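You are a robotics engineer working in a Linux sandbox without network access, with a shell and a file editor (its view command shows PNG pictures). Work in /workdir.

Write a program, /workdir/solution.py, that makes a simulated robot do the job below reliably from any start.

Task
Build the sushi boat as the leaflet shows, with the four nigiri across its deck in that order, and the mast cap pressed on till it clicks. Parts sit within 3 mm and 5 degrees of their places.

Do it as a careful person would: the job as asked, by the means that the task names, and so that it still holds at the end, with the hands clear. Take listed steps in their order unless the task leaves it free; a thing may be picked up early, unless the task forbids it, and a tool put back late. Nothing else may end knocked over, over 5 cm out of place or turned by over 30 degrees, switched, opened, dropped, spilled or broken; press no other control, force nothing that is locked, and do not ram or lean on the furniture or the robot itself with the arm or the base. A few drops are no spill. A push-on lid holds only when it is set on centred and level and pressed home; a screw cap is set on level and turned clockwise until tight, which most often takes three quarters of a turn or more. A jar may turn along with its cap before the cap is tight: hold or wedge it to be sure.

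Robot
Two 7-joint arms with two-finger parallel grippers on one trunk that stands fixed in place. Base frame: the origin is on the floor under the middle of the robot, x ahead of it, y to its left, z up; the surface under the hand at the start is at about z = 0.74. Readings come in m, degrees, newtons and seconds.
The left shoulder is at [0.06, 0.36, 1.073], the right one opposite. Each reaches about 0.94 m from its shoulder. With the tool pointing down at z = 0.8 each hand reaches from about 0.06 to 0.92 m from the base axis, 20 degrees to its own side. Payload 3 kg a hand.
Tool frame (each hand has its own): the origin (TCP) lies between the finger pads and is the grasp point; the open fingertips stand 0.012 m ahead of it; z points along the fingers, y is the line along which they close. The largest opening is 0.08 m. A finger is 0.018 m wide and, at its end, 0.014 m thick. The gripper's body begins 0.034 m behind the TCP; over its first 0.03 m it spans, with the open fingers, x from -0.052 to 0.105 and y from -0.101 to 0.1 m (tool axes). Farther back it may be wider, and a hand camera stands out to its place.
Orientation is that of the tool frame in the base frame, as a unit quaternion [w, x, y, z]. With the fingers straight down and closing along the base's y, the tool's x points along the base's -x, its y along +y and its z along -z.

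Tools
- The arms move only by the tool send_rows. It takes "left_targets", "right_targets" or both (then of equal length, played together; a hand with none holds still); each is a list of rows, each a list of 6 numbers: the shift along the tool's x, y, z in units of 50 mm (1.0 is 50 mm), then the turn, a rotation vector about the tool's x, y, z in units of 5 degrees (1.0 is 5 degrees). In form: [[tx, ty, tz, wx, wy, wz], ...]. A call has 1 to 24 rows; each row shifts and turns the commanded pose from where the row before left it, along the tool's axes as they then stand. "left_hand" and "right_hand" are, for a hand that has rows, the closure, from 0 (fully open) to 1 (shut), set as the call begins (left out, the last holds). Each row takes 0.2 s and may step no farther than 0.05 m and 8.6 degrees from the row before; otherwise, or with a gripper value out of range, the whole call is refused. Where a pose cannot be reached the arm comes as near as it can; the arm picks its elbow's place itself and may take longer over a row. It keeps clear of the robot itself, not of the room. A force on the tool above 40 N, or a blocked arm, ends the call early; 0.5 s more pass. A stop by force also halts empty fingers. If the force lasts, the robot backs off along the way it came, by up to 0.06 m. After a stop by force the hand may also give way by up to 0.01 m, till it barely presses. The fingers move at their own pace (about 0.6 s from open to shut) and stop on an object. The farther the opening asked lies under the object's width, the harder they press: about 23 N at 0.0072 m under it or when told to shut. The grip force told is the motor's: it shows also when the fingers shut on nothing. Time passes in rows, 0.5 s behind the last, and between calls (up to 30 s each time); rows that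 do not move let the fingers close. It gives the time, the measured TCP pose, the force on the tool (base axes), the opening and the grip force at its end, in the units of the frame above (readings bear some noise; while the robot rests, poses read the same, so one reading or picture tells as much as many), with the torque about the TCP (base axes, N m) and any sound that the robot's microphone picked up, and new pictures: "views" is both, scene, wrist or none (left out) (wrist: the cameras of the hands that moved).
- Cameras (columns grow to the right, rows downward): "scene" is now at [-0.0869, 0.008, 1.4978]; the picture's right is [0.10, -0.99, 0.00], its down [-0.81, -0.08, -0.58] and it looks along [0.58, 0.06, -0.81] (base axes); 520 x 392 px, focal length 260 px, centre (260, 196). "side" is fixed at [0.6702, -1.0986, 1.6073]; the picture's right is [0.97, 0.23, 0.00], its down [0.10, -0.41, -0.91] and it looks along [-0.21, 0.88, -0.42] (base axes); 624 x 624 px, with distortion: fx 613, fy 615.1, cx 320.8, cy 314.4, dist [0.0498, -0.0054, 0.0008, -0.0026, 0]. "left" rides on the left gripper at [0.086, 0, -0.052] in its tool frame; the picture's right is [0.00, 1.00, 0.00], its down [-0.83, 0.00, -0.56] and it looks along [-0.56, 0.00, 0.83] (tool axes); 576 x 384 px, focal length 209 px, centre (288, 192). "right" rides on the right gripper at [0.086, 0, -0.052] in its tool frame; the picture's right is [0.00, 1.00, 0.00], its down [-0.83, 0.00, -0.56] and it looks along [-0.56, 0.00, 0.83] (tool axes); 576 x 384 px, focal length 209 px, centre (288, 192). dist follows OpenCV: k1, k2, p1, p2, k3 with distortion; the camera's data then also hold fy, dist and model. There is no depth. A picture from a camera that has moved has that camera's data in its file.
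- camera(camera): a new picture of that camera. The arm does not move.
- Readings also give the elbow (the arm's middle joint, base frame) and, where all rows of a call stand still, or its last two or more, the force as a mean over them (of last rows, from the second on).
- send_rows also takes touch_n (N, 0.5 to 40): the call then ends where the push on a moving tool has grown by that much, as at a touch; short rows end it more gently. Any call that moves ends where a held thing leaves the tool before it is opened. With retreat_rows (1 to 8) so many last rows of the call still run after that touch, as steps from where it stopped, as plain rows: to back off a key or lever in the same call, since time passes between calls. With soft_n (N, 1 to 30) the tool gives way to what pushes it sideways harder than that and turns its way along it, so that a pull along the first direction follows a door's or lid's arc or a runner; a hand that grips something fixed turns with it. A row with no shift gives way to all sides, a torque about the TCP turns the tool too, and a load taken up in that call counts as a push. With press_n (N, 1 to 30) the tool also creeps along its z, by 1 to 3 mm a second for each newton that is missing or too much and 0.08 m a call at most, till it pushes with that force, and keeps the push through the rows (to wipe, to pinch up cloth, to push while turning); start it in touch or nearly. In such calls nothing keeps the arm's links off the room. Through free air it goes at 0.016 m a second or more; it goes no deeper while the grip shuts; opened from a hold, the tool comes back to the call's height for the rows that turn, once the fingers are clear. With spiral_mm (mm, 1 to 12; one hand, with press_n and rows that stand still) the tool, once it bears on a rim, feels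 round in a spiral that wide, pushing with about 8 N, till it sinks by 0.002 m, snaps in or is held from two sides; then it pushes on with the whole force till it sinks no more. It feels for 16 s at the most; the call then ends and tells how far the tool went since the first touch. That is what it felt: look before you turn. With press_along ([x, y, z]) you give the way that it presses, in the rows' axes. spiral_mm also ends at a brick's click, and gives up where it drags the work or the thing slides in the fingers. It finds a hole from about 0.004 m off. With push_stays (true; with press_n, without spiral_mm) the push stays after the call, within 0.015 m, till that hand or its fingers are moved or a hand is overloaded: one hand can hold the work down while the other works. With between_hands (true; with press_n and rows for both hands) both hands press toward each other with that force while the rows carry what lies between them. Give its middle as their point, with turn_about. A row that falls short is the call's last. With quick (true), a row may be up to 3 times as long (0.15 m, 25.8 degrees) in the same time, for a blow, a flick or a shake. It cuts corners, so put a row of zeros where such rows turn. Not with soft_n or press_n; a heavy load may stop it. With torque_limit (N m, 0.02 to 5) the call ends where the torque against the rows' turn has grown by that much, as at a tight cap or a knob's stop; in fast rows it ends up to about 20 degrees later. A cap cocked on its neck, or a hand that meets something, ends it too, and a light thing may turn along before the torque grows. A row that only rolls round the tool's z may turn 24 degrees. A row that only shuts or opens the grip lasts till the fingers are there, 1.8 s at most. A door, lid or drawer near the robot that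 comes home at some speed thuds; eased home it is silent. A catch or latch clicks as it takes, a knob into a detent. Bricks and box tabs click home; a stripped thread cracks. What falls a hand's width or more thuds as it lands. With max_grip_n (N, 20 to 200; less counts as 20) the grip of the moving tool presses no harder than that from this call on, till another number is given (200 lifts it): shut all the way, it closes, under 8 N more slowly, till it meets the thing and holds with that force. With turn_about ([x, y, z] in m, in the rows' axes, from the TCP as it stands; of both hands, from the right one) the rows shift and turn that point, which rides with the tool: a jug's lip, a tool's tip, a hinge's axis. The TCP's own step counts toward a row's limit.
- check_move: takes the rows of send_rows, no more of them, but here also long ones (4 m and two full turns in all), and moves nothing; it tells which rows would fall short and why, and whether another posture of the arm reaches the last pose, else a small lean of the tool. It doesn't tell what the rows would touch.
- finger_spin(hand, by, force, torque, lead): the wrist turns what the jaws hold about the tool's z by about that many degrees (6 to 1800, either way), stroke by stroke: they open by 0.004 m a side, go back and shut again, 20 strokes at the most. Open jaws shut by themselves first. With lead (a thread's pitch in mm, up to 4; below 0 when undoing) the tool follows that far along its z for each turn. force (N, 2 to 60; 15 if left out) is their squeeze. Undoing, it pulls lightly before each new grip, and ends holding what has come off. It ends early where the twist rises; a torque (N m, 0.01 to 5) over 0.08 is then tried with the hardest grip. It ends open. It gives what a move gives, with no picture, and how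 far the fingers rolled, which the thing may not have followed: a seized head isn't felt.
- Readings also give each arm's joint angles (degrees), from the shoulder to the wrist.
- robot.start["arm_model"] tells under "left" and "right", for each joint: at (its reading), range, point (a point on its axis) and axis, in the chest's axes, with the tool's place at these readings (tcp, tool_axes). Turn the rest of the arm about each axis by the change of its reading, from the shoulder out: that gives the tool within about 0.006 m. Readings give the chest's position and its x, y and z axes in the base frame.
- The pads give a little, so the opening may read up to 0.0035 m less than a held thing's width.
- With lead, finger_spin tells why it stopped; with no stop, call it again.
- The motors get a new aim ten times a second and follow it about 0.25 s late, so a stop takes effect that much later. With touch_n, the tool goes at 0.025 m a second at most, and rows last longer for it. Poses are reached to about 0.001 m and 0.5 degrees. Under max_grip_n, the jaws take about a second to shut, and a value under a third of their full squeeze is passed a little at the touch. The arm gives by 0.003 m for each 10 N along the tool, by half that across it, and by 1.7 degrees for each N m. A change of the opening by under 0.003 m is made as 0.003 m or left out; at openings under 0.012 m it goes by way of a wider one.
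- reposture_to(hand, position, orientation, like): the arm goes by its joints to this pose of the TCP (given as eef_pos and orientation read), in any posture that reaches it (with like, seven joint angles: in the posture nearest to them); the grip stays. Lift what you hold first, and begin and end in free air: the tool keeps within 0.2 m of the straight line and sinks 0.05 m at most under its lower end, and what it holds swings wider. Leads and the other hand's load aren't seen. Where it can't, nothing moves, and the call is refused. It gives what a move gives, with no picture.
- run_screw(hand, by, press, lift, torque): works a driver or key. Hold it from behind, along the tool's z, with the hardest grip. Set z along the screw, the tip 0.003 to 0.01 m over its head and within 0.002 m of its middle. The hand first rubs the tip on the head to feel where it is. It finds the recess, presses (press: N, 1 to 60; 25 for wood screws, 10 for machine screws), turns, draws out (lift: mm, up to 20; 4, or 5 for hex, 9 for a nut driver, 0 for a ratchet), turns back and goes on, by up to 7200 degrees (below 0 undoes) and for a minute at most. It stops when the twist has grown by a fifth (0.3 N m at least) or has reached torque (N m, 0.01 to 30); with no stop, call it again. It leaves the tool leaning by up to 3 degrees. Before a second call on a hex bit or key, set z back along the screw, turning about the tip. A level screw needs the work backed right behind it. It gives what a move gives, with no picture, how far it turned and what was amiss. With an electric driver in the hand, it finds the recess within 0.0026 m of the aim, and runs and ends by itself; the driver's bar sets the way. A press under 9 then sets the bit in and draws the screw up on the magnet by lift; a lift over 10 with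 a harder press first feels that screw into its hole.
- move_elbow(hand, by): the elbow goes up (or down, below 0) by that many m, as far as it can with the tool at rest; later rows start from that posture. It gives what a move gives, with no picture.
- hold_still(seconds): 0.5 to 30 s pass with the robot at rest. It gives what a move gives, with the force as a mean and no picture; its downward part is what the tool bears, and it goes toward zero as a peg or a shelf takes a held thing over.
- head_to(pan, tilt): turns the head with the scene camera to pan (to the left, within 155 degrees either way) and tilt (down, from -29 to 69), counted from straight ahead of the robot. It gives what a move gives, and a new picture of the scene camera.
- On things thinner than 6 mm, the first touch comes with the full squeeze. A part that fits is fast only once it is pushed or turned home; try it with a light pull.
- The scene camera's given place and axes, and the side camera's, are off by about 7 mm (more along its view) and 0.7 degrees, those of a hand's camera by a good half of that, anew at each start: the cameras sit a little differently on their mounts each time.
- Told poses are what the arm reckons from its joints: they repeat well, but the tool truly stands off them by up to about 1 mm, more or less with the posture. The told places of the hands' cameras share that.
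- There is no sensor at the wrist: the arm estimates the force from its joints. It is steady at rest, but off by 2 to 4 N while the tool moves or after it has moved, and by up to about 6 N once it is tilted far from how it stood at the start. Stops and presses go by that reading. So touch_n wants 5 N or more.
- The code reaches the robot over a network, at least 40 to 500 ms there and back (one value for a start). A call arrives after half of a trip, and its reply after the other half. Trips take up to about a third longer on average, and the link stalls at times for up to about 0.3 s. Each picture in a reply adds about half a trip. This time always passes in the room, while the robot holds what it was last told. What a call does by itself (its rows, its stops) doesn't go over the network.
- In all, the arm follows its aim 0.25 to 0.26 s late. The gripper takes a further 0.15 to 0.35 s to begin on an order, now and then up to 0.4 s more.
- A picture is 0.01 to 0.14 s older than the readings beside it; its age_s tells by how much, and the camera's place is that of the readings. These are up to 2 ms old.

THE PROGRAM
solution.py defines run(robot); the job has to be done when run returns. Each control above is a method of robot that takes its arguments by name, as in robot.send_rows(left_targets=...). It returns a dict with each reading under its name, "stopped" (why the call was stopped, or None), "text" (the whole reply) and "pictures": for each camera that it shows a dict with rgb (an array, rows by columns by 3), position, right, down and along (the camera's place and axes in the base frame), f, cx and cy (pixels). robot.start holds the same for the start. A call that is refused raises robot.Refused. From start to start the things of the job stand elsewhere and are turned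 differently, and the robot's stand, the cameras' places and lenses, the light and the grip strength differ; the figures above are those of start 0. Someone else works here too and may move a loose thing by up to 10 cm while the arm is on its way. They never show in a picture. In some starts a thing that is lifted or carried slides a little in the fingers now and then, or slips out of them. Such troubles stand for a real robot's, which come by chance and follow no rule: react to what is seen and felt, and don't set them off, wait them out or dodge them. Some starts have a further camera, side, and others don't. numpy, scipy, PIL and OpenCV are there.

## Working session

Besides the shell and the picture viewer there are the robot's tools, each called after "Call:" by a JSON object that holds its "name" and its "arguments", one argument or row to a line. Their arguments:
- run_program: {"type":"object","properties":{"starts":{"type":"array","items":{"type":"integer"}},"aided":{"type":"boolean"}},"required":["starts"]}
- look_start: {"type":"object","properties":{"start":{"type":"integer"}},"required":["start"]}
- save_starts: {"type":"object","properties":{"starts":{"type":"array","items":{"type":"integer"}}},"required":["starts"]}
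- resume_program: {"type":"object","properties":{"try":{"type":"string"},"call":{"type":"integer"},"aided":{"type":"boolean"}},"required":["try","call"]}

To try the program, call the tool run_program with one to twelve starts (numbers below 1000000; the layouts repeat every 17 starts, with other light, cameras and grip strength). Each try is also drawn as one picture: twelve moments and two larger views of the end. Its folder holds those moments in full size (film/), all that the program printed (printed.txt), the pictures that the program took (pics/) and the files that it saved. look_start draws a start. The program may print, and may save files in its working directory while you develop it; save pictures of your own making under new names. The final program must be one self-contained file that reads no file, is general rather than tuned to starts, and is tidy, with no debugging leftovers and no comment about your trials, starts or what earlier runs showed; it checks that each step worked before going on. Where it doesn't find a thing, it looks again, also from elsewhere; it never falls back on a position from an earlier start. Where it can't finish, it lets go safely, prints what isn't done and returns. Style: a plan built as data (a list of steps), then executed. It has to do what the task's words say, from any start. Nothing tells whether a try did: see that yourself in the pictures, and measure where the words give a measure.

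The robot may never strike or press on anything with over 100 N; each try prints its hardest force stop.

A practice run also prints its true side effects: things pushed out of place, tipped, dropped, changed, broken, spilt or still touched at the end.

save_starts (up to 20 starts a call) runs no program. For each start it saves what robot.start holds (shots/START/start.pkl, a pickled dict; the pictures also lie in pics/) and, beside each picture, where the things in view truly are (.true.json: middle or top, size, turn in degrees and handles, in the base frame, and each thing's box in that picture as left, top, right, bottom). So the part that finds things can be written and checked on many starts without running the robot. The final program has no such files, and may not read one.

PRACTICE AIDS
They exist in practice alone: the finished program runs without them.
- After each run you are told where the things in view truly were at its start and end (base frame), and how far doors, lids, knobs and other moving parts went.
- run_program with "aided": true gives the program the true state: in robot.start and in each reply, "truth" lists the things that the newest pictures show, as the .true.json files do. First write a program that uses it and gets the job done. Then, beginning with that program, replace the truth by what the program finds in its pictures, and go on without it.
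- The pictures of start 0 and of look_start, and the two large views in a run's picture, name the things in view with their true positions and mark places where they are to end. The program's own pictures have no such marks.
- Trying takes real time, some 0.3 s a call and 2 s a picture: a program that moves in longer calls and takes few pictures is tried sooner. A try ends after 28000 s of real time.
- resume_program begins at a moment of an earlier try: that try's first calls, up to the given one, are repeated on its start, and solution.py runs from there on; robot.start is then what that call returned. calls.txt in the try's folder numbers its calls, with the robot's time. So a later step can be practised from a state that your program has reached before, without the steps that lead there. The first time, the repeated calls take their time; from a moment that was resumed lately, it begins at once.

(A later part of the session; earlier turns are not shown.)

```bash
cd /workdir && cat src/e_parts.py | sed -n 1,115p; cat src/j_arm.py
```

```text
# ---------------------------------------------------------------- the models

HULL_TOP = 52
SOCKET, PEG, PIN_X, PIN_Y = 160, -148, 75, 61.6


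def hull_shape():
    """The origin is the middle of the recess, level with the top; x points to the bow."""
    side = [(-180, 50), (-140, 64.2), (-90, 73.2), (0, 76.3), (90, 73.2), (150, 58.3), (210, 34.4), (260, 5.3)]
    flank = [(-105, 48), (-105, 70.5), *side[2:5], (105, 69.5), (105, 48)]
    slabs = [mirrored(side[:2] + flank[1:2]), mirrored(flank[5:6] + side[5:]), flank, [(x, -y) for x, y in flank]]
    solids = [Solid(prism(slab, -12, 0), 'pine', drawn=False) for slab in slabs]
    solids += [Solid(prism(mirrored(side), -14, -12), 'pine', drawn=False),
               Solid(prism(mirrored(side), -HULL_TOP, -14), 'walnut', drawn=False),
               Solid(block(10, 10, 0, 8, PEG) + ring(8, 8, 10, PEG), 'pine'),
               Solid(block(16, 16, 0, 14, SOCKET), 'walnut'),
               Solid([(x, y, z) for x, z in ((216, 0), (247, 0), (272, 28), (258, 35)) for y in (-6, 6)], drawn=False)]
    solids += [Solid(lathe([(2.9, 0), (2.9, 8.8), (1.9, 10)], x, y), smooth=True)
               for x in (-PIN_X, PIN_X) for y in (-PIN_Y, PIN_Y)]
    lines = (loop(prism(mirrored(side), 0)) + loop(ring(105, 48, 0)) + loop(ring(105, 48, -12))
             + loop(ring(6.2, 6.2, 14, SOCKET)))
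    return Shape(solids, lines, spacing=5)


def deck_shape():
    solids = [Solid(block(104.3, 47.2, 2, 12), 'green'), Solid(block(102.3, 45.2, 0, 2), 'green', drawn=False)]
    solids += [Solid(block(3.9, 35, 13, 28, x), 'walnut') for x in (-100.3, 100.3)]
    return Shape(solids, spacing=4)


def railing_shape():
    return Shape([Solid(block(87, 6, 17, 25), 'red'), Solid(block(83.8, 6, 0, 17), 'red')], spacing=4)


def cabin_shape():
    return Shape([Solid(block(22, 22, 0, 38), 'pine'), Solid(block(8, 8, 38, 44) + ring(6, 6, 46), 'pine')],
                 loop(ring(10.4, 10.4, 0)))


def roof_shape():
    return Shape([Solid(block(27, 27, 0, 10) + ring(4, 4, 26), 'blue'),
                  Solid(lathe([(3.2, 26), (3.2, 28), (0.5, 33)]), 'brass', smooth=True)], loop(ring(8.4, 8.4, 0)))


def nigiri_shape(colour):
    """An arch of topping along y on a rounded block of rice."""
    top = [(29.8 * u, 25.5 - 6.5 * u * u) for u in np.linspace(-1, 1, 7)]
    under = [(29.8 * u, 19.4 - 5.9 * u * u) for u in np.linspace(-1, 1, 7)]
    solids = [Solid([(x, y, z) for x in (-13, 13) for y, z in top[k:k + 2] + under[k:k + 2]], colour, drawn=False)
              for k in range(6)]
    solids.append(Solid(ring(9, 20.2, 0) + block(11.7, 20.2, 3, 20) + block(9, 23, 3, 20), 'rice', smooth=True))
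    if colour == 'omelette':
        solids.append(Solid(block(13.5, 5, 18, 26) + ring(11.3, 5, 2), 'walnut', drawn=False))
    lines = [edge for x in (-13, 13) for edge in loop([(x, y, z) for y, z in top + under[::-1]])]
    lines += [((-13, y, z), (13, y, z)) for y, z in (top[0], top[-1], under[0], under[-1])]
    return Shape(solids, lines)


def mast_shape():
    return Shape([Solid(ring(4, 4, 0) + block(6, 6, 2.5, 75), 'walnut'), Solid(block(8.9, 8.9, 75, 80), 'walnut'),
                  Solid(block(4, 4, 80, 167) + ring(3, 3, 171), 'walnut'),
                  Solid(lathe([(3.05, 171), (3.05, 179.7), (1.75, 181)]), 'brass', smooth=True)])


def sail_shape():
    solids = [Solid(block(46, 7, z, z + 8.3), 'walnut') for z in (0, 77.7)]
    solids += [Solid(block(42, 6.8, 8.3, 21), 'blue'), Solid(block(42, 6.8, 21, 77.7), 'cloth')]
    solids += [Solid(block(8, 0.2, 54.5, 70.5, 27 * side, 6.8 * side), 'red', drawn=False) for side in (-1, 1)]
    return Shape(solids, loop(ring(4.4, 4.4, 86)))


def cap_shape():
    knob = [(7.5, 11), (9.2, 14), (9.4, 17), (8.2, 20), (5.1, 23.5), (0.5, 27)]
    return Shape([Solid(lathe([(8, 0), (8, 11)]), 'brass', smooth=True), Solid(lathe(knob), 'brass', smooth=True)],
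                 spacing=2)


def stand_shape():
    return Shape([Solid(block(50.5, 62, 0, 26), 'oak'), Solid(block(4, 4, 26, 50, -8, 45), drawn=False)], spacing=5)


def slate_shape():
    return Shape([Solid(block(115, 45, 0, 12), 'slate')], spacing=5)


def leaflet_shape():
    """A board that leans back along y, with its prop behind it."""
    face = [(-210, -96.5, 2), (210, -96.5, 2), (210, 96.5, 267), (-210, 96.5, 267)]
    back = [(x, y + 2, z - 2) for x, y, z in face]
    prop = back + [(x, 98.5, 0) for x in (-210, 210)]
    return Shape([Solid(face + back, 'paper', drawn=False), Solid(prop, drawn=False)], loop(face), spacing=10)


@lru_cache(maxsize=None)
def hand_shape(opening, margin, whole=True):
    """The gripper in its tool frame, grown by the margin except at the pads."""
    solids = [Solid(ring(19 + margin, 101 + margin, margin - 34) + ring(25 + margin, 103 + margin, -104)
                    + ring(32 + margin, 25, -90))]
    if whole:
        camera = [(94 + margin, margin - 50), (106 + margin, -68), (88, -84), (30, -102), (30, margin - 87)]
        solids += [Solid([(x, side * (12 + margin), z) for x, z in camera for side in (-1, 1)]),
                   Solid(block(11 + margin, 16 + margin, -80, margin - 44, x=-41)),
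                   Solid(block(44 + margin, 67 + margin, -140, -104, y=23)),
                   Solid(block(44 + margin, 44 + margin, -190, -104))]
    sections = [[(9, 0, 13.2, 12.3 + margin / 2 * whole), (9, 0, 14.7, -7)],
                [(10, 6, 14.7, -7), (11, 6, 22.6, -19), (11, 3, 26, -34)]]
    for side, section in itertools.product((-1, 1), sections):
        solids.append(Solid([(i * (half + margin / 2), side * (opening / 2 + y), z)
                             for half, inner, outer, z in section for i in (-1, 1)
                             for y in (inner, outer + margin / 2)]))
    return Shape(solids, spacing=6)


# ---------------------------------------------------------------- moving an arm

ROW_UNITS = np.repeat([0.05, 5 * DEG], 3)
STILL = [0.0] * 6
FULLY_OPEN = 0.08
TIGHT, ROOMY = -2 * MM, 15 * MM  # margins, beyond the hand's own of 3 mm, for going straight up and for swinging
RELAXED = np.array([-10, 0, 120, 0, 70]) * DEG  # the inner joints, with the hand high up and pointing down


def rows_along(poses):
    return [(to_vector(inverse(a) @ b) / ROW_UNITS).tolist() for a, b in zip(poses, poses[1:])]


def camera_pose(picture):
    return from_axes(picture['position'], [picture['right'], picture['down'], picture['along']])


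class Arm:
    def __init__(self, robot, side):
        self.robot, self.side, self.reading = robot, side, robot.start
        start = robot.start
        self.chain = Chain(start['arm_model'][side], from_axes(start['chest position'], start['chest axes']))
        picture = start['pictures'][side]
        self.camera = Camera(Lens(picture), inverse(self.pose) @ camera_pose(picture))
        self.outward = 1 if side == 'left' else -1
        self.home = shift(0.38, 0.5 * self.outward, 1.08) @ POINT_DOWN
        self.aim, self.sounds, self.stalls, self.gripped = self.pose, '', 0, 0
        self.load = self.taken = self.leave = None  # what it holds, how it took that and how it is to leave it

    def read(self, name):
        return self.reading[f'{self.side}_{name}']

    @property
    def pose(self):
        pose = shift(*self.read('eef_pos'))
        pose[:3, :3] = Rotation.from_quat(np.roll(self.read('orientation'), -1)).as_matrix()
        return pose

    @property
    def joints(self):
        return np.array(self.read('joint angles')) * DEG

    @property
    def opening(self):
        return self.read('finger_gap')

    @property
    def at_home(self):
        return apart(self.aim, self.home)[0] < 0.02

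    def feels(self, force=0.3):
        """Whether the fingers press on something with this force (N); a doubtful reading is taken again."""
        readings = [self.read('finger_force')]
        while len(readings) < 4 and abs(np.mean(readings) - force) < 0.7:
            self.send([STILL])
            readings.append(self.read('finger_force'))
        return self.opening > 3 * MM and np.mean(readings) > force

    def take_picture(self):
        if self.side not in self.reading.get('pictures', {}):
            self.send([STILL], views='wrist')
        picture = self.reading['pictures'][self.side]
        tool = camera_pose(picture) @ inverse(self.camera.nominal)
        tool[:3, 3] = self.pose[:3, 3]
        return View(self.camera, picture['rgb'], tool, self.opening)

    def send(self, rows, **options):
        """Plays the rows and tells why they were stopped, if they were."""
        for first in range(0, len(rows), 24):
            try:
                self.reading = self.robot.send_rows(**{f'{self.side}_targets': rows[first:first + 24]}, **options)
            except self.robot.Refused as refusal:
                self.aim = self.pose
                raise Setback(refusal) from refusal
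            self.sounds += str(self.reading.get('heard') or '')
            if self.reading['stopped']:
                break
        return self.reading['stopped']

    def move(self, goal, stride=0.03, touch=None, rest=2):
        """Goes in a straight line. Tells whether it got there: with touch (N) it ends at a touch instead."""
        rows = rows_along(line(self.aim, goal, stride, 6)) + [STILL] * rest
        stopped = self.send(rows, **({'touch_n': touch} if touch else {}))
        if stopped and 'as much as was asked' in stopped:
            fine = line(self.aim, goal, 0.2 * MM, 6)
            self.aim = min(fine, key=lambda pose: np.linalg.norm((pose - self.pose)[:3, 3]))
            return False
        self.aim = self.pose if stopped else goal
        if stopped:
            raise Setback(stopped)
        return True

    def settle(self, goal):
        """Goes to a pose in free air. The arm ignores tiny steps, so each try comes in from a little way off."""
        aside = raised(goal, 3 * MM) @ turn('z', 1.2)
        for _ in range(3):
            rows = rows_along(line(self.aim, aside, 0.005, 6)) + [STILL, *rows_along([aside, goal]), STILL]
            stopped = self.send(rows, touch_n=15)
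            self.aim = self.pose
            distance, angle = apart(self.pose, goal)
            if stopped or distance > 6 * MM or angle > 3:
                raise Setback(stopped or 'the arm fell short')
            if distance < 0.6 * MM and angle < 0.2:
                break

    def set_fingers(self, opening):
        closure = float(np.clip(1 - opening / FULLY_OPEN, 0, 1))
        if self.send([STILL] * 4, **{f'{self.side}_hand': closure}):
            self.aim = self.pose

    def squeeze_gently(self, width, opening):
        """The jaws bite hard on a thing that is much wider than asked, so each try asks just a little less.

        A light touch is enough once the pads have sunk in; before that it may be no more than a corner's.
        """
        for depth in np.arange(-0.3, 5.5, 0.3):
            self.set_fingers(width - depth * MM)
            if self.feels(np.interp(width - self.opening, (0, 0.6 * MM), (1.1, 0.5))):
                return
            self.set_fingers(opening)

    def press(self, force, rows=10):
        """Pushes along the fingers with this force (N)."""
        start = self.aim
        self.send([STILL] * rows, press_n=force)
        sunk = (inverse(start) @ self.pose)[2, 3] + 0.55 * MM * abs(self.read('contact_force')[2])
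        self.aim = start @ shift(z=sunk)

    def clearance(self, pose, obstacles, opening=None, margin=3):
        hand = hand_shape(round((self.opening if opening is None else opening) / MM), margin)
        return hand.clearance(pose, obstacles)

    def links_clear(self, joints, obstacles):
        """Whether forearm and wrist keep off the other arm's column, the table and the obstacles in these postures."""
        tools, points, axes = self.chain.forward(joints)
        elbow, wrist = points[:, 3], points[:, 4]
        knuckle, heel = (tools[:, :3, 3] - behind * tools[:, :3, 2] for behind in (0.21, 0.26))
        bulge, column = wrist - 0.075 * self.outward * axes[:, 5], self.chain.points[0] * [1, -1, 1]
        if np.linalg.norm((np.vstack([wrist, knuckle, tools[:, :3, 3]]) - column)[:, :2], axis=1).min() < 0.21:
            return False
        for centres, radius in ((wrist, 0.105), (np.vstack([heel, bulge, (elbow + 3 * bulge) / 4]), 0.07),
                                (np.vstack([(elbow + wrist) / 2, (elbow + 3 * wrist) / 4, knuckle]), 0.08)):
            bottom = centres[:, 2].min() - radius
            if bottom < TABLE or (cKDTree(centres).query(obstacles[obstacles[:, 2] > bottom][::3])[0] < radius).any():
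                return False
        return True

    def strains(self, tools, obstacles):
        """The strain of having the tool at each of these poses; inf where it can't be there."""
        postures, strains = self.chain.postures(tools)
        free = [self.links_clear(posture, obstacles) and self.clearance(tool, obstacles) > 0.02
                for tool, posture in zip(tools, postures)]
        return np.where(free, strains, np.inf)

    def body(self):
        """Points on the hand and on what it holds."""
        clouds = [hand_shape(round(self.opening / MM), 0).skin.points]
        clouds += [apply(self.load.pose, self.load.shape.skin.points)] if self.load else []
        return apply(self.pose, np.vstack(clouds))

    def passes(self, poses, obstacles, margin):
        """Whether the hand and its load keep the margin from the obstacles at all these poses."""
        return all(self.clearance(pose, obstacles) > margin and
                   (not self.load or self.load.shape.clearance(pose @ self.load.pose, obstacles) > margin)
                   for pose in poses)

    def legs(self, start, end, depth=3):
        """Postures to pass on the way between two, so that the tool stays near the straight line."""
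        path = np.linspace(start, end, 13)
        tools = self.chain.forward(path)[0]
        straight = np.linspace(tools[0, :3, 3], tools[-1, :3, 3], 13)
        stray = tools[:, :3, 3] - straight
        if depth and (stray[:, 2].min() < -0.015 or np.abs(stray).max() > 0.08):
            middle, reached = self.chain.solve((shift(*-stray[6]) @ tools[6])[None], path[6:7], relax=0, rounds=15)
            if reached[0]:
                return self.legs(start, middle[0], depth - 1) + self.legs(middle[0], end, depth - 1)
        return [end]

    def can_step(self, goal, obstacles):
        """Whether the goal is close by, with a straight way to it that is free."""
        distance, angle = apart(self.aim, goal)
        if distance > 0.13 or angle > 25:
            return False
        posture, reached = self.chain.solve(goal[None], [self.joints], relax=0, rounds=15)
        return (reached[0] and self.links_clear(posture, obstacles)
                and self.passes(line(self.aim, goal, 0.008, 4)[1:], obstacles, 0.005))

    def can_reach(self, goal, obstacles):
        """Whether the arm gets to the goal with ease, and has room there."""
        if self.can_step(goal, obstacles):
            return True
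        easy = self.passes([goal], obstacles, 6 * MM) and self.chain.postures([goal])[1][0] < 4
        return easy and any(self.routes(goal, obstacles))

    def ladder(self, pose, posture, obstacles):
        """Poses from this one straight up, as far as the arm can go, each with its posture."""
        poses = np.array([raised(pose, rise) for rise in np.arange(0.0125, max(0.06, 1.16 - pose[2, 3]), 0.0125)])
        postures, reached = self.chain.solve(poses, [posture] * len(poses), relax=0, rounds=15)
        free = [good and self.passes([above], obstacles, TIGHT) for above, good in zip(poses, reached)]
        rungs = [(pose, posture), *zip(poses, postures)][:1 + [*free, False].index(False)]
        return [rung for rung in rungs[:-1] if self.passes(rung[:1], obstacles, ROOMY)][::2] + rungs[-1:]

    def routes(self, goal, obstacles):
        """Free ways to the goal, the simplest first: each is a pose to rise to and the postures to swing through."""
        (posture,), (strain,) = self.chain.postures([goal])
        if not (np.isfinite(strain) and self.links_clear(posture, obstacles) and self.passes([goal], obstacles, TIGHT)):
            return
        ups, downs = self.ladder(self.aim, self.joints, obstacles), self.ladder(goal, posture, obstacles)
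        heights = [np.array([pose[2, 3] for pose, _ in rungs]) for rungs in (ups, downs)]
        pairs = dict.fromkeys(tuple(np.abs(own - level).argmin() for own in heights)
                              for level in np.sort(np.hstack(heights)))
        for by_hub, (up, down) in itertools.product((False, True), pairs):
            (risen, start), (_, end) = ups[up], downs[down]
            hub = np.r_[start[0] + end[0], 2 * RELAXED, start[6] + end[6]] / 2
            postures = self.legs(start, hub) + self.legs(hub, end) if by_hub else self.legs(start, end)
            path = np.vstack([np.linspace(a, b, 2 + int(np.abs(b - a).max() / (2.5 * DEG)))
                              for a, b in zip([start] + postures, postures)])
            if self.passes(self.chain.forward(path)[0], obstacles, ROOMY) and self.links_clear(path, obstacles):
                yield risen, postures

    def swing(self, posture, splits=2):
        """Goes to a posture by the joints; a swing that is refused is tried in halves."""
        pose = self.chain.forward(posture)[0][0]
        orientation = np.roll(Rotation.from_matrix(pose[:3, :3]).as_quat(), 1)
        try:
            self.reading = self.robot.reposture_to(hand=self.side, position=pose[:3, 3].tolist(),
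                                                   orientation=orientation.tolist(), like=(posture / DEG).tolist())
        except self.robot.Refused:
            if not splits:
                self.chain.shunned.append(posture)
                raise
            self.swing((self.joints + posture) / 2, splits - 1)
            return self.swing(posture, splits - 1)
        self.aim = self.pose if self.reading['stopped'] else pose
        if self.reading['stopped']:
            raise Setback(self.reading['stopped'])

    def travel(self, goal, obstacles):
        """Rises as far as it must, swings over to the goal and comes down to it."""
        if self.can_step(goal, obstacles):
            return self.move(goal)
        for _ in range(3):
            risen, postures = next(self.routes(goal, obstacles), (None, None))
            if postures is None:
                break
            if risen[2, 3] > self.aim[2, 3] + MM:
                self.move(risen, rest=0)
            try:
                for posture in postures:
                    self.swing(posture)
            except self.robot.Refused:
                self.move(raised(self.aim, np.clip(1.15 - self.aim[2, 3], 0, 0.04)))
                continue
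            return self.move(goal)
        raise Setback('found no free way')
```

```bash
cd /workdir/runs/057_start210 && ls pics | grep png | sed -n '140,185p' | tr '\n' ' '; cat /workdir/dev/mont.py | head -30
```

```text
524_left.png 526_left.png 529_left.png 539_left.png 541_left.png 545_left.png 547_left.png 549_left.png 551_left.png 553_left.png 561_left.png 565_left.png 568_left.png 572_left.png 574_left.png 576_left.png 581_left.png 590_left.png 592_left.png 596_left.png 598_left.png 600_left.png 602_left.png 604_left.png 612_left.png 615_left.png 619_left.png 627_right.png 629_right.png 631_right.png 636_right.png 639_right.png 641_right.png 644_right.png 648_right.png 651_right.png 654_right.png 657_right.png 660_right.png 663_right.png 666_right.png 670_right.png 673_right.png 676_right.png 679_right.png 682_right.png import sys,pickle,cv2,numpy as np,glob
idx=int(sys.argv[1]); ims=[]
for s in sorted(int(f[6:-4]) for f in glob.glob('data/s*.pkl')):
    D=pickle.load(open(f'data/s{s}.pkl','rb'))
    im=np.ascontiguousarray(D['log'][idx][1]['rgb'][::-1,::-1,::-1]); im=cv2.resize(im,None,fx=0.66,fy=0.66,interpolation=cv2.INTER_AREA)
    cv2.putText(im,f'{s}',(5,20),0,0.7,(0,255,255),2); ims.append(im)
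cols=5
cv2.imwrite('v/mont.png',np.vstack([np.hstack(ims[i:i+cols]) for i in range(0,len(ims),cols)]))
```

```bash
cd /workdir && cat > dev/tile.py <<'EOF'
import sys,cv2,numpy as np
d=sys.argv[1]; ims=[]
for n in sys.argv[2:]:
    import glob
    f=glob.glob(f'/workdir/runs/{d}/pics/{n}_*.png')[0]
    im=cv2.imread(f); cv2.putText(im,n,(5,20),0,0.7,(0,255,255),2); ims.append(im)
while len(ims)%3: ims.append(ims[0]*0)
cv2.imwrite('/workdir/v/tile.png',np.vstack([np.hstack(ims[i:i+3]) for i in range(0,len(ims),3)]))
EOF
python dev/tile.py 057_start210 627 629 631 636 639 641 644 648 651 654 657 660; awk 'NR>=622 && NR<=665' runs/057_start210/calls.txt | tr '\n' ';'
```

```text
622 1233.1 s send_rows;623 1254.9 s reposture_to;624 1256.2 s send_rows;625 1257.1 s send_rows;626 1260.3 s reposture_to;627 1261.5 s send_rows;628 1262.4 s send_rows;629 1265.6 s reposture_to;630 1266.9 s send_rows;631 1267.8 s send_rows;632 1290.3 s reposture_to;633 1291.5 s send_rows;634 1292.4 s send_rows;635 1295.6 s reposture_to;636 1296.8 s send_rows;637 1297.7 s send_rows;638 1300.9 s reposture_to;639 1302.2 s send_rows;640 1303.1 s send_rows;641 1306.6 s reposture_to;642 1307.8 s send_rows;643 1308.9 s send_rows;644 1334.2 s reposture_to;645 1335.5 s send_rows;646 1336.4 s send_rows;647 1339.5 s reposture_to;648 1340.8 s send_rows;649 1341.7 s send_rows;650 1345.0 s reposture_to;651 1346.2 s send_rows;652 1347.2 s send_rows;653 1350.6 s reposture_to;654 1351.9 s send_rows;655 1352.8 s send_rows;656 1377.8 s reposture_to;657 1379.1 s send_rows;658 1380.0 s send_rows;659 1383.2 s reposture_to;660 1384.5 s send_rows;661 1385.4 s send_rows;662 1388.5 s reposture_to;663 1389.8 s send_rows;664 1390.7 s send_rows;665 1394.2 s reposture_to;
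```

View /workdir/v/tile.png

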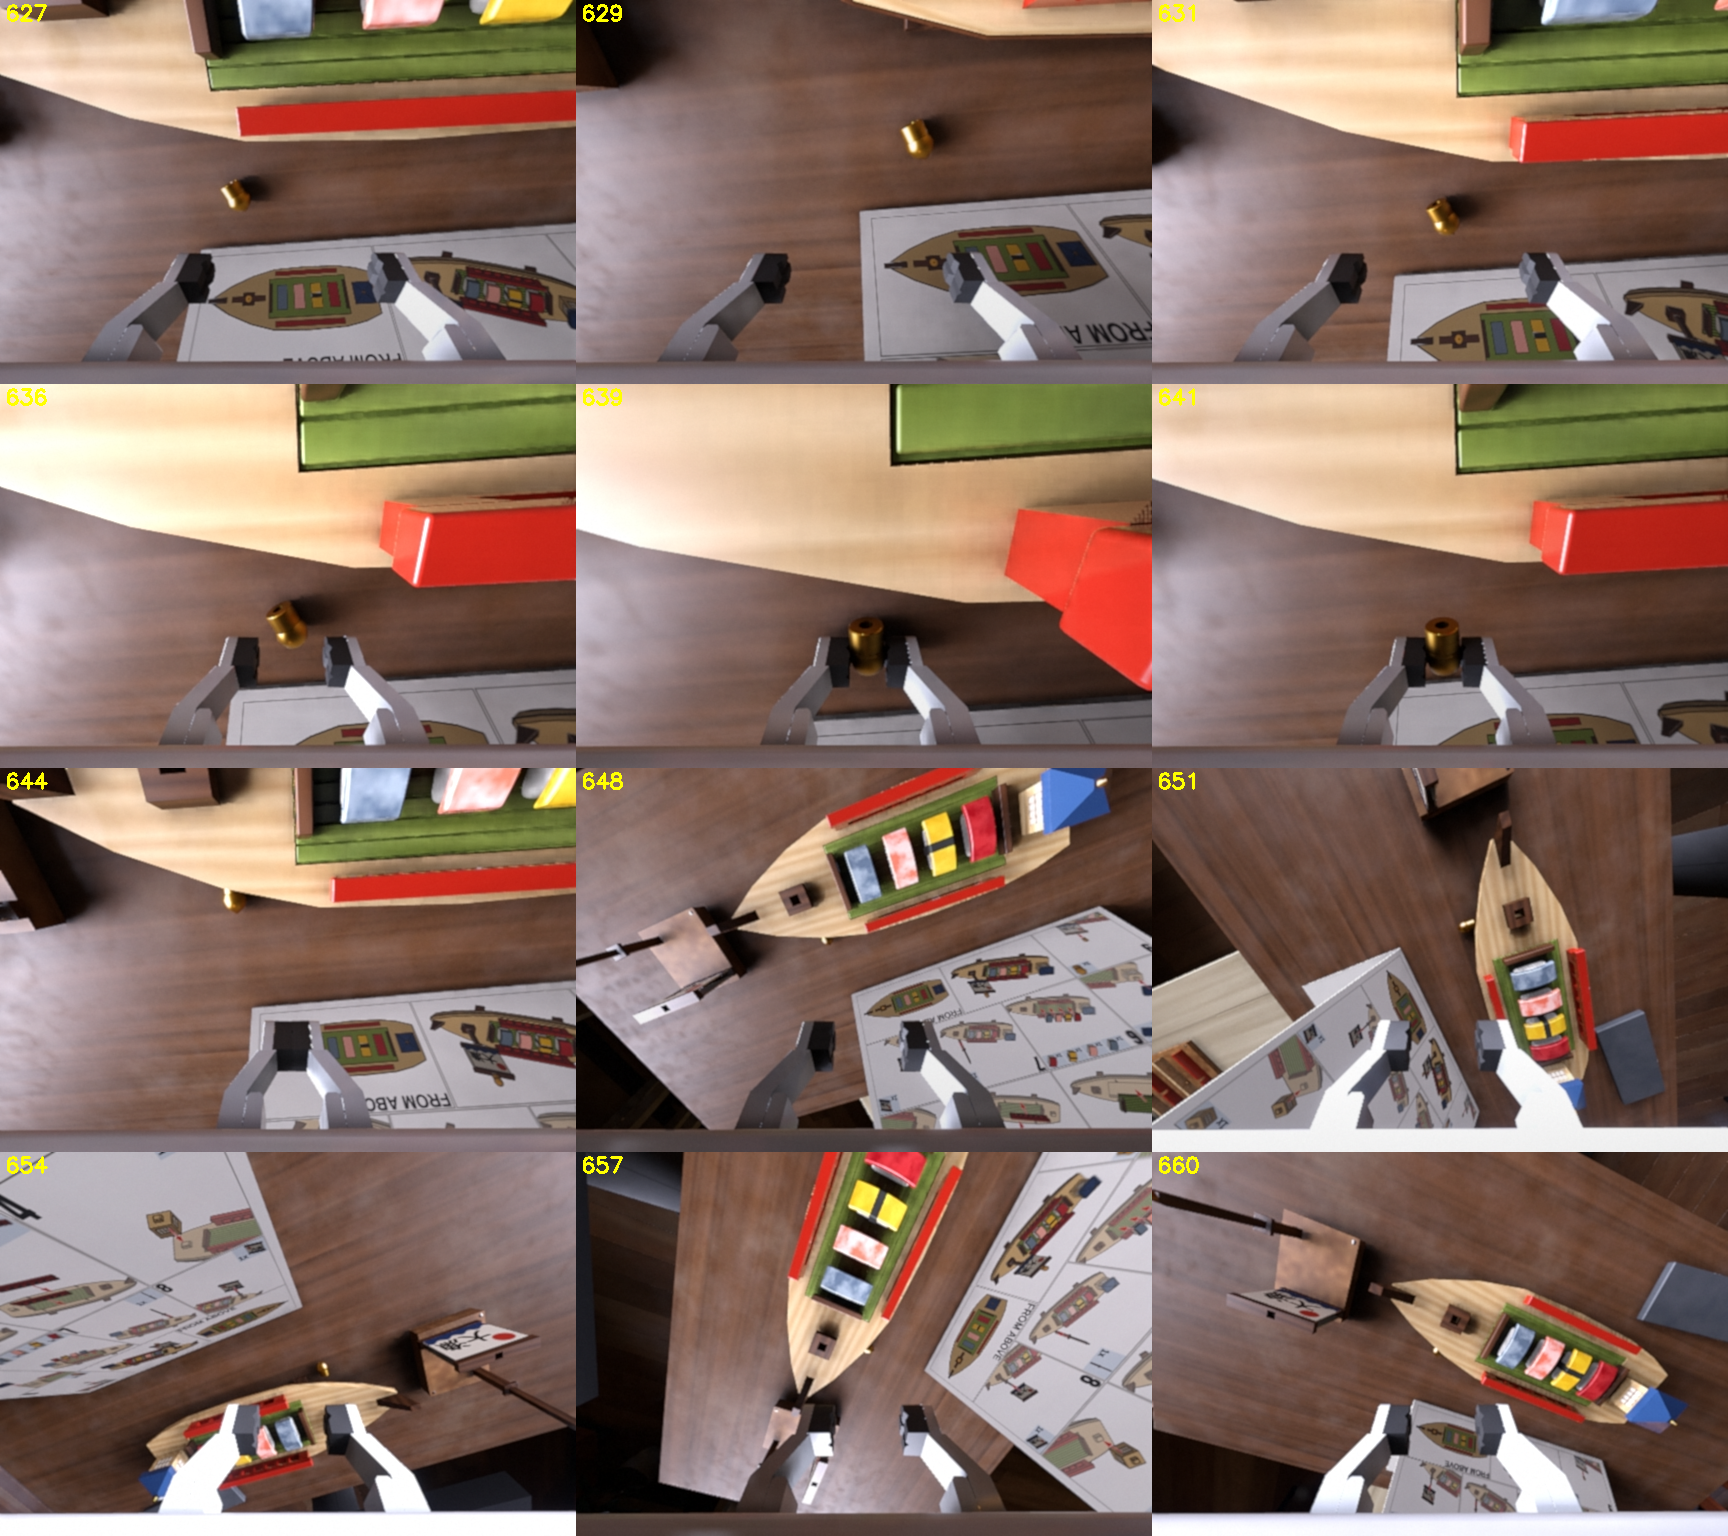

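```bash
cd /workdir && cat dev/paper.py; cat src/a_base.py | sed -n 1,101p
```

```text
"""dry runs of the whole plan on a paper robot with perfect sight: paper.py P_MOVE P_DROP seed..."""
exec(open('/workdir/dev/lib.py').read()); exec(open('/workdir/dev/why.py').read()); DBG=[]
import types, traceback
P_MOVE,P_DROP=map(float,sys.argv[1:3]); OUT=[]; G={}
class Refused(Exception): pass
edge_support=lambda *a: np.random.uniform(0.4,0.9)
class Paper:
    Refused=Refused
    def __init__(s,start):
        s.start=start; s.r={k:v for k,v in start.items() if k!='pictures'}; s.calls=0
        s.ch={h:Chain(start['arm_model'][h],from_axes(start['chest position'],start['chest axes'])) for h in ('left','right')}
        s.cmd={h:qpose(start,h) for h in s.ch}
    def put(s,h,j):
        T=s.ch[h].forward(j)[0][0]
        s.r=dict(s.r,**{h+'_joint angles':j/DEG,h+'_eef_pos':T[:3,3],h+'_orientation':np.roll(Rotation.from_matrix(T[:3,:3]).as_quat(),1),'stopped':None}); s.calls+=1; return s.r
    def send_rows(s,**k):
        h='left' if 'left_targets' in k else 'right'; j=np.array(s.r[h+'_joint angles'])*DEG; last=s.cmd[h]
        for n,row in enumerate(k[h+'_targets']):
            s.cmd[h]=s.cmd[h]@from_vector(np.array(row)*ROW_UNITS)
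            if apart(last,s.cmd[h])[0]>0.03 or n==len(k[h+'_targets'])-1: j=s.ch[h].solve(s.cmd[h][None],[j],relax=0,rounds=8)[0][0]; last=s.cmd[h]
        if h+'_hand' in k: s.r=dict(s.r,**{h+'_finger_gap':max(0.08*(1-k[h+'_hand']),G.get('width',0))})
        return s.put(h,j)
    def reposture_to(s,hand,position,orientation,like):
        j=np.array(like)*DEG; s.cmd[hand]=s.ch[hand].forward(j)[0][0]; return s.put(hand,j)
def scatter(b,thing,centre,radius,rests):
    S=b.scene; obs=S.obstacles(thing)
    for _ in range(300):
        rest=rests[R.integers(len(rests))]; d=R.normal(size=2); d*=radius*R.uniform(.3,1)/np.linalg.norm(d)
        p=turn('z',R.uniform(0,360))@rest if rest is not None else thing.pose
        p=shift(*(centre[:2]+d-apply(p,thing.shape.middle)[:2]))@p; p=raised(p,TABLE-thing.shape.lowest(p)); m=apply(p,thing.shape.middle)
        if 0.26<m[0]<0.8 and abs(m[1])<0.58 and not thing.shape.contains(apply(inverse(p),obs[:,:]*[1,1,0]+[0,0,m[2]]),0.003).any(): thing.pose=p; return
class Fake(Builder):
    def survey(b,step): b.scene.mark_ground()
    def locate(b,thing,views,near=UP,radius=np.inf):
        if thing in G['lost']:
            scatter(b,thing,G['lost'].pop(thing),0.12,thing.rests); OUT.append('drop %s t%.0f'%(thing.name,tilt_of(thing.pose)))
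        elif thing.grips and not thing.hangs and thing not in b.scene.built and R.random()<P_MOVE and G.get('stuck') is not thing:
            scatter(b,thing,thing.middle,0.1,[None]); OUT.append('move '+thing.name)
        return True
    def refit(b,*a): return True
    def refit_base(b,*a): pass
    def follow_load(b,arm,view): return arm.load not in G['lost']
    def gone(b,*a): return False
    def in_place(b,step,arm,views):
        t=b.scene[step.part]; g=b.goal(step); good=np.linalg.norm((t.pose-g)[:3,3])<0.004
        b.scene.built=[p for p in b.scene.built if p is not t]+[t]*bool(good)
        if good: t.pose=g
        return good
    def close_on(b,thing,hold):
        G['width']=hold.grip.width; Builder.close_on(b,thing,hold); G['width']=0; G['picks']+=1
    def grasp(b,thing,hold,depth):
        Builder.grasp(b,thing,hold,depth)
        if R.random()<P_DROP and thing.name!='deck':
            G['lost'][thing]=hold.tool[:3,3] if R.random()<.5 else hold.arm.leave.pose[:3,3]; raise Setback('dropped')
    def lower(b,arm,pose,depth=0,push=6):
        home=pose@inverse(arm.load.pose); arm.settle(raised(home,(depth+4)*MM)); arm.move(home,0.002); return True
    def travel(b,arm,goal):
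        try: Builder.travel(b,arm,goal)
        except Setback:
            others=[o.body() for o in b.arms if o is not arm and not o.at_home]
            OUT.append('\n   WHY %s %s'%(sys._getframe(2).f_code.co_name,why(arm,goal,np.vstack([b.scene.obstacles(),*others])))); raise
    def hand_over(b,g): OUT.append('relay'); Builder.hand_over(b,g)
    def pull_out(b,t):
        OUT.append('pull '+t.name); st={n:(x.pose,x.held) for n,x in b.scene.things.items()}
        try: Builder.pull_out(b,t)
        except Setback:
            pickle.dump((st,t.name,b.scene.ground),open('/tmp/stuck%d.pk'%G['seed'],'wb')); G['stuck']=t; raise
Arm.take_picture=lambda a:None; Arm.feels=lambda a,f=0:not a.load or a.load not in G['lost']
Arm.squeeze_gently=lambda a,w,o:a.set_fingers(w)
def _press(a,f): a.sounds+='snap'
Arm.press=_press; _move=Arm.move
Arm.move=lambda a,g,stride=.03,touch=None,rest=2:_move(a,g,stride,touch,rest) and sys._getframe(1).f_code.co_name!='attempt'
fit=adjust=track=lambda *a:1
_print=print
def print(*a):
    if a[-1].__str__()!='dropped': OUT.append('['+' '.join(map(str,a)).replace('Setback: ','')[:110]+']')
def one(seed):
    global R
    s=seed%17; R=np.random.default_rng(seed); D=pickle.load(open(f'/workdir/data/s{s}.pkl','rb')); F=pickle.load(open(f'/workdir/data/found{s}.pk','rb'))
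    OUT.clear(); G.clear(); G.update(lost={},picks=0,seed=seed); rb=Paper(D['start']); b=Fake(rb); t0=time.process_time()
    for n,p in F['poses'].items(): b.scene[n].pose=p
    ok=True
    for step in PLAN:
        try: (Fake.survey if step.action is Builder.survey else step.action)(b,step)
        except Setback as e:
            OUT.append('STOPPED at %s: %s'%(step,e)); ok=False
            pickle.dump(({n:(t.pose,t.held) for n,t in b.scene.things.items()},rb.r),open(f'/tmp/paper{seed}.pk','wb')); break
        except Exception: OUT.append(traceback.format_exc()[-700:]); ok=False; break
    b.let_go()
    out=[x if n==1 else x+'*%d'%n for x,n in ((k,len(list(g))) for k,g in itertools.groupby(OUT))]
    _print(seed,'L%d'%s,'ok' if ok else 'FAIL','picks',G['picks'],'cpu%.0f'%(time.process_time()-t0),'; '.join(out[:14]+out[14:][-2:]),flush=True)
if __name__=='__main__':
    for seed in sys.argv[3:]: one(int(seed))
"""Builds the sushi boat with two arms, guided by the cameras on the hands.

Each part is a small solid model. Colour proposes where a part may lie, and fitting the model's edges
to the pictures gives its pose. Grips and paths are chosen by trying them against all the models.
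"""
import itertools
from collections import Counter
from collections.abc import Callable
from contextlib import suppress
from dataclasses import dataclass, field, replace
from functools import cached_property, lru_cache
from operator import attrgetter, itemgetter

import cv2
import numpy as np
from scipy.linalg import block_diag
from scipy.ndimage import gaussian_filter1d
from scipy.spatial import ConvexHull, cKDTree
from scipy.spatial.transform import Rotation

MM = 0.001
DEG = np.pi / 180
TABLE = 0.74
UP = np.array([0.0, 0.0, 1.0])
RANDOM = np.random.default_rng(0)


class Setback(Exception):
    """A step cannot go on as planned."""


# ---------------------------------------------------------------- poses (4 x 4 matrices)

def shift(x=0.0, y=0.0, z=0.0):
    pose = np.eye(4)
    pose[:3, 3] = x, y, z
    return pose


def turn(axis, degrees):
    pose = np.eye(4)
    pose[:3, :3] = Rotation.from_euler(axis, degrees, degrees=True).as_matrix()
    return pose


def from_axes(position, axes):
    pose = shift(*position)
    pose[:3, :3] = Rotation.from_matrix(np.array(axes).T).as_matrix()
    return pose


def from_vector(vector):
    """The pose given by a shift and a rotation vector."""
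    pose = shift(*vector[:3])
    pose[:3, :3] = Rotation.from_rotvec(vector[3:]).as_matrix()
    return pose


def to_vector(pose):
    return np.r_[pose[:3, 3], Rotation.from_matrix(pose[:3, :3]).as_rotvec()]


def inverse(pose):
    result = np.eye(4)
    result[:3, :3] = pose[:3, :3].T
    result[:3, 3] = -pose[:3, :3].T @ pose[:3, 3]
    return result


def apply(pose, points):
    return np.asarray(points) @ pose[:3, :3].T + pose[:3, 3]


def apart(first, second):
    """Distance (m) and angle (degrees) between two poses."""
    vector = to_vector(inverse(first) @ second)
    return np.linalg.norm(vector[:3]), np.linalg.norm(vector[3:]) / DEG


def line(start, end, stride, swing):
    """Poses from start to end, both included, in steps of at most stride (m) and swing (degrees)."""
    distance, angle = apart(start, end)
    count = int(np.ceil(max(distance / stride, angle / swing, 1)))
    vector = to_vector(inverse(start) @ end)
    return [start @ from_vector(vector * k / count) for k in range(count + 1)]


def raised(pose, height):
    return shift(z=height) @ pose


def tilt_of(pose):
    return np.arccos(np.clip(pose[2, 2], -1, 1)) / DEG


def unit(vectors):
    vectors = np.asarray(vectors, float)
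    return vectors / np.maximum(np.linalg.norm(vectors, axis=-1, keepdims=True), 1e-12)


POINT_DOWN = turn('y', 180)
```

```bash
cd /workdir && cat src/b_shape.py src/d_chain.py; cat dev/drop.py | head -60
```

```text
# ---------------------------------------------------------------- shapes (unions of convex solids, sizes in mm)

class Solid:
    """A convex solid. A smooth one shows only its outline, one that isn't drawn shows no edges at all."""

    def __init__(self, corners, colour=None, smooth=False, drawn=True):
        self.corners = np.array(corners, float) * MM
        self.colour, self.smooth, self.drawn = colour, smooth, drawn
        self.hull = ConvexHull(self.corners)
        first = np.unique(np.round(self.hull.equations * [1, 1, 1, 100], 4), axis=0, return_index=True)[1]
        self.planes = self.hull.equations[first]
        self.middle = (self.corners.min(axis=0) + self.corners.max(axis=0)) / 2
        self.radius = np.linalg.norm(self.corners - self.middle, axis=1).max()

    def edges(self):
        """The ends of each edge and the normals of the faces on its two sides."""
        normals = self.hull.equations[:, :3]
        for face, neighbours in enumerate(self.hull.neighbors):
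            for k, other in enumerate(neighbours):
                if self.drawn and other > face and normals[face] @ normals[other] < 0.9995:
                    yield *self.corners[np.delete(self.hull.simplices[face], k)], normals[face], normals[other]

    def surface(self, spacing):
        """Points all over the faces, each followed by its normal."""
        rows = []
        for triangle, plane in zip(self.corners[self.hull.simplices], self.hull.equations):
            count = int(np.linalg.norm(triangle - np.roll(triangle, 1, axis=0), axis=1).max() / spacing * 1.5) + 1
            i, j = np.nonzero(np.add.outer(np.arange(count + 1), np.arange(count + 1)) <= count)
            points = np.c_[i, j, count - i - j] / count @ triangle
            rows.append(np.c_[points, np.tile(plane[:3], (len(points), 1))])
        rows = np.vstack(rows)
        return rows[np.unique(np.round(rows * np.repeat([1 / spacing, 1], 3)), axis=0, return_index=True)[1]]

    def hides(self, points, eye):
        """Which of the lines from the points to the eye pass through the solid."""
        hidden = np.zeros(len(points), bool)
        near = passes_near(points, eye, self.middle, self.radius)
        if near.any():
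            start = points[near] @ self.planes[:, :3].T + self.planes[:, 3] + 0.05 * MM
            end = self.planes[:, :3] @ eye + self.planes[:, 3]
            crossing = start / np.where(np.abs(start - end) < 1e-12, 1e-12, start - end)
            enter = np.where(start > end, crossing, 0).max(axis=1, initial=0)
            leave = np.where(start <= end, crossing, 1).min(axis=1, initial=1)
            hidden[near] = (enter < leave) & ~((start > 0) & (end > 0)).any(axis=1)
        return hidden


def passes_near(points, eye, middle, radius):
    offset = middle - eye
    return offset @ offset - (unit(points - eye) @ offset) ** 2 < radius ** 2


def ring(half_x, half_y, z, x=0.0, y=0.0):
    return [(x + i * half_x, y + j * half_y, z) for i, j in ((1, 1), (-1, 1), (-1, -1), (1, -1))]


def block(half_x, half_y, bottom, top, x=0.0, y=0.0):
    return ring(half_x, half_y, bottom, x, y) + ring(half_x, half_y, top, x, y)


def prism(outline, *heights):
    return [(x, y, z) for x, y in outline for z in heights]


def lathe(profile, x=0.0, y=0.0):
    angles = np.arange(16) * np.pi / 8
    return [(x + r * np.cos(a), y + r * np.sin(a), z) for r, z in profile for a in angles]


def mirrored(half):
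    return half + [(x, -y) for x, y in half[::-1]]


def loop(points):
    return list(zip(points, points[1:] + points[:1]))


class Edges:
    """Points along the edges of a shape, with their directions."""

    def __init__(self, shape):
        edges = [(*edge, solid.smooth) for solid in shape.solids for edge in solid.edges()]
        edges += [(np.array(start) * MM, np.array(end) * MM, UP, UP, False) for start, end in shape.lines]
        rows = []
        for number, (start, end, left, right, smooth) in enumerate(edges):
            count = max(1, int(np.linalg.norm(end - start) / (shape.spacing / 2)))
            for fraction in (np.arange(count) + 0.5) / count:
                rows.append([*(start + fraction * (end - start)), *unit(end - start), *left, *right,
                             smooth and left @ right > 0.6, left is right, number])
        rows = np.array(rows)
        rows = rows[(rows[:, 13] > 0) | self.exposed(shape, rows[:, :3], rows[:, 3:6], rows[:, 6:9])]
        self.points, self.tangents, self.left, self.right = (rows[:, k:k + 3] for k in (0, 3, 6, 9))
        self.rounded, self.painted, self.numbers = rows[:, 12] > 0, rows[:, 13] > 0, rows[:, 14]

    @staticmethod
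    def exposed(shape, points, tangents, normals):
        """False where an edge of one solid is buried in another or flush with it."""
        angles = (np.arange(48)[:, None] + 0.5) * np.pi / 24
        circle = normals[:, None] * np.cos(angles) + np.cross(tangents, normals)[:, None] * np.sin(angles)
        filled = (shape.depth(points[:, None] + 0.2 * MM * circle) < 1e-9).sum(axis=1)
        return (filled != 24) & (filled < 44)

    def facing(self, eye):
        """Which of the points can show as an edge from the eye."""
        rays = eye - self.points
        left, right = (self.left * rays).sum(axis=1) > 0, (self.right * rays).sum(axis=1) > 0
        return np.where(self.rounded, left != right, left | right | self.painted)


class Skin:
    """Points on the surface of a shape, with their normals and colours."""

    def __init__(self, shape):
        parts = [solid.surface(shape.spacing) for solid in shape.solids]
        rows = np.vstack(parts)
        colours = np.repeat([solid.colour or '' for solid in shape.solids], [len(part) for part in parts])
        outside = shape.depth(rows[:, :3] + 0.3 * MM * rows[:, 3:]) > 0
        self.points, self.normals, self.colours = rows[outside, :3], rows[outside, 3:], colours[outside]


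class Shape:
    def __init__(self, solids, lines=(), spacing=3.0):
        self.solids, self.lines, self.spacing = solids, lines, spacing * MM
        self.corners = np.vstack([solid.corners for solid in solids])
        self.low, self.high = self.corners.min(axis=0), self.corners.max(axis=0)
        self.middle = (self.low + self.high) / 2
        self.radius = np.linalg.norm(self.corners - self.middle, axis=1).max()
        self.planes = np.vstack([solid.planes for solid in solids])
        self.starts = np.cumsum([0] + [len(solid.planes) for solid in solids[:-1]])

    @cached_property
    def edges(self):
        return Edges(self)

    @cached_property
    def skin(self):
        return Skin(self)

    @cached_property
    def probes(self):
        """Indices of a few hundred points of the skin whose colours stand out from the table."""
        index = np.flatnonzero(~np.isin(self.skin.colours, ['', 'walnut', 'cloth']))
        return np.random.default_rng(0).permutation(index)[:240]

    def depth(self, points):
        """How far points are outside the shape (a lower bound), negative inside."""
        batches = np.array_split(points.reshape(-1, 3), points.size // 12000 + 1)
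        heights = (batch @ self.planes[:, :3].T + self.planes[:, 3] for batch in batches)
        depths = [np.maximum.reduceat(height, self.starts, axis=1).min(axis=1) for height in heights]
        return np.concatenate(depths).reshape(points.shape[:-1])

    def contains(self, points, margin):
        inside = ((points > self.low - margin) & (points < self.high + margin)).all(axis=-1)
        inside[inside] = self.depth(points[inside]) < margin
        return inside

    def hides(self, points, eye):
        hidden = np.zeros(len(points), bool)
        near = passes_near(points, eye, self.middle, self.radius)
        if near.any():
            hidden[near] = np.any([solid.hides(points[near], eye) for solid in self.solids], axis=0)
        return hidden

    def lowest(self, pose):
        return apply(pose, self.corners)[:, 2].min()

    def clearance(self, pose, obstacles, limit=0.03):
        """The distance, up to the limit, from the shape at this pose to the table and to a cloud of points."""
        local = apply(inverse(pose), obstacles)
        near = local[((local > self.low - limit) & (local < self.high + limit)).all(axis=1)]
        return min(self.depth(near).min() if len(near) else limit, self.lowest(pose) - TABLE + MM, limit)


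# ---------------------------------------------------------------- kinematics

class Chain:
    """Forward and inverse kinematics of one arm, for many postures at once."""

    def __init__(self, model, chest):
        self.zero = np.array(model['at']) * DEG
        self.low, self.high = np.array(model['range']).T * DEG
        self.points = apply(chest, model['point'])
        self.axes = unit(np.array(model['axis']) @ chest[:3, :3].T)
        self.tool = chest @ from_axes(model['tcp'], model['tool_axes'])
        self.cross = np.array([np.cross(np.eye(3), axis) for axis in self.axes])
        self.shunned = []  # postures that the robot has refused

    def forward(self, joints):
        """Tool poses, and the points and axes of the joints."""
        angles = np.atleast_2d(joints) - self.zero
        count = len(angles)
        frame = np.tile(np.eye(4), (count, 1, 1))
        step = frame.copy()
        points, axes = np.empty((count, 7, 3)), np.empty((count, 7, 3))
        sines, versines = np.sin(angles), 1 - np.cos(angles)
        for j, (point, axis, cross) in enumerate(zip(self.points, self.axes, self.cross)):
            points[:, j] = frame[:, :3, :3] @ point + frame[:, :3, 3]
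            axes[:, j] = frame[:, :3, :3] @ axis
            step[:, :3, :3] = (np.eye(3) + sines[:, j, None, None] * cross
                               + versines[:, j, None, None] * (cross @ cross))
            step[:, :3, 3] = point - step[:, :3, :3] @ point
            frame = frame @ step
        return frame @ self.tool, points, axes

    def solve(self, targets, seeds, relax=0.3, rounds=40):
        """Postures near the seeds that reach the targets, and whether they do."""
        joints = np.array(seeds, float)
        for i in range(rounds + 1):
            tools, points, axes = self.forward(joints)
            twist = Rotation.from_matrix(targets[:, :3, :3] @ tools[:, :3, :3].transpose(0, 2, 1))
            error = np.c_[targets[:, :3, 3] - tools[:, :3, 3], 0.3 * twist.as_rotvec()]
            if i == rounds:
                break
            levers = np.cross(axes, tools[:, None, :3, 3] - points)
            jacobian = np.concatenate([levers, 0.3 * axes], axis=2).transpose(0, 2, 1)
            wish = -relax * self.strain_slope(joints) * (i < rounds - 10)
            error = error - (jacobian @ wish[..., None])[..., 0]
            square = jacobian @ jacobian.transpose(0, 2, 1) + 2e-4 * np.eye(6)
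            step = wish + (jacobian.transpose(0, 2, 1) @ np.linalg.solve(square, error[..., None]))[..., 0]
            step /= np.maximum(1, np.abs(step).max(axis=1, keepdims=True) / 0.35)
            joints = np.clip(joints + step, self.low + 4 * DEG, self.high - 4 * DEG)
        return joints, np.linalg.norm(error, axis=1) < 0.5 * MM

    def excess(self, joints):
        """How far each joint is inside the last part of its range (signed)."""
        margin = np.array([30, 20, 30, 25, 30, 25, 30]) * DEG
        low = self.low + margin + np.array([0, 0, 0, 20, 0, 20, 0]) * DEG
        return joints - np.clip(joints, low, self.high - margin)

    def strain_slope(self, joints):
        slope = self.excess(joints)
        slope[:, 2] += 0.4 * joints[:, 2]
        return slope

    def strain(self, joints):
        """A cost that is low with the elbow up and all joints well inside their ranges."""
        shun = sum(np.exp(-((joints - posture) ** 2).sum(axis=1)) for posture in self.shunned)
        return 6 * (self.excess(joints) ** 2).sum(axis=1) + 0.4 * joints[:, 2] ** 2 + 0.1 * joints[:, 4] ** 2 + shun

    def postures(self, targets):
        """The easiest posture for each target and its strain (inf where there is none)."""
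        targets = np.array(targets)
        reach = targets[:, :3, 3] - self.points[0]
        bearing = np.arctan2(reach[:, 1], reach[:, 0]) * self.axes[0, 2]
        postures, strains = np.zeros((len(targets), 7)), np.full(len(targets), np.inf)
        for twist in (0, -1, 1):
            index = np.flatnonzero(strains > 4)
            if len(index):
                seed = np.array([-40 * twist, 20, 40 * twist, 115, 70 * twist, 50, 0]) * DEG
                seeds = np.tile(seed, (3, len(index), 1))
                seeds[..., 0] += bearing[index]
                seeds[..., 6] = np.array([[-150], [-45], [60]]) * DEG
                joints, reached = self.solve(np.tile(targets[index], (3, 1, 1)), seeds.reshape(-1, 7))
                joints = joints[reached]
                for k, posture, strain in zip(np.tile(index, 3)[reached], joints, self.strain(joints)):
                    if strain < strains[k]:
                        postures[k], strains[k] = posture, strain
        return postures, strains


# ---- practice drops (development only)
DROPS = {'railing': ('x', 45, 0.02, 1), 'tuna': ('y', 110, 0.05, 0), 'prawn': ('y', 100, 0.08, 0), 'mast': ('y', 25, 0.004, 0)}
_grasp = Builder.grasp
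def _drop(b, thing, hold, depth):
    _grasp(b, thing, hold, depth)
    if thing.name not in DROPS:
        return
    axis, angle, height, near = DROPS.pop(thing.name); arm = hold.arm; obs = b.scene.obstacles(); hull = b.scene['hull'].pose
    spots = b.scene.free_spots(thing, arm.aim[:3, 3])[:3]; yaws = range(0, 360, 45)
    if near:
        half = {'railing': 0.028, 'cabin': 0.036, 'roof': 0.036, 'cap': 0.02}.get(thing.name, 0.03)
        spots = sorted((apply(hull, (x, s * (0.076 + half), 0))[:2] for s in (1, -1) for x in (0, 0.04, -0.04)), key=lambda p: p[0])
        yaws = np.arctan2(hull[1, 0], hull[0, 0]) / DEG + np.array([0, 180])
    for spot in spots:
        for h in (0, 0.02, 0.04, 0.06, 0.09, 0.12):
            for yaw, sign in itertools.product(yaws, (1, -1)):
                p = turn('z', yaw) @ turn(axis, sign * angle); p = shift(*(np.r_[spot, 0] - apply(p, thing.shape.middle))) @ p
                if thing.name == 'cap': p = shift(*spot) @ turn('z', yaw) @ turn('y', tilt_of(hold.pose))
                p = raised(p, TABLE + height + h - thing.shape.lowest(p)); tool = p @ inverse(thing.pose)
                if arm.clearance(tool, obs, 0.08) > 0.01 and arm.can_reach(tool, obs):
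                    b.go(arm, tool); note('DEV DROP', thing.name, h); arm.set_fingers(FULLY_OPEN); arm.send([STILL] * 5)
                    raise Setback('practice drop of ' + thing.name)
    note('DEV no drop', thing.name)
Builder.grasp = _drop
```

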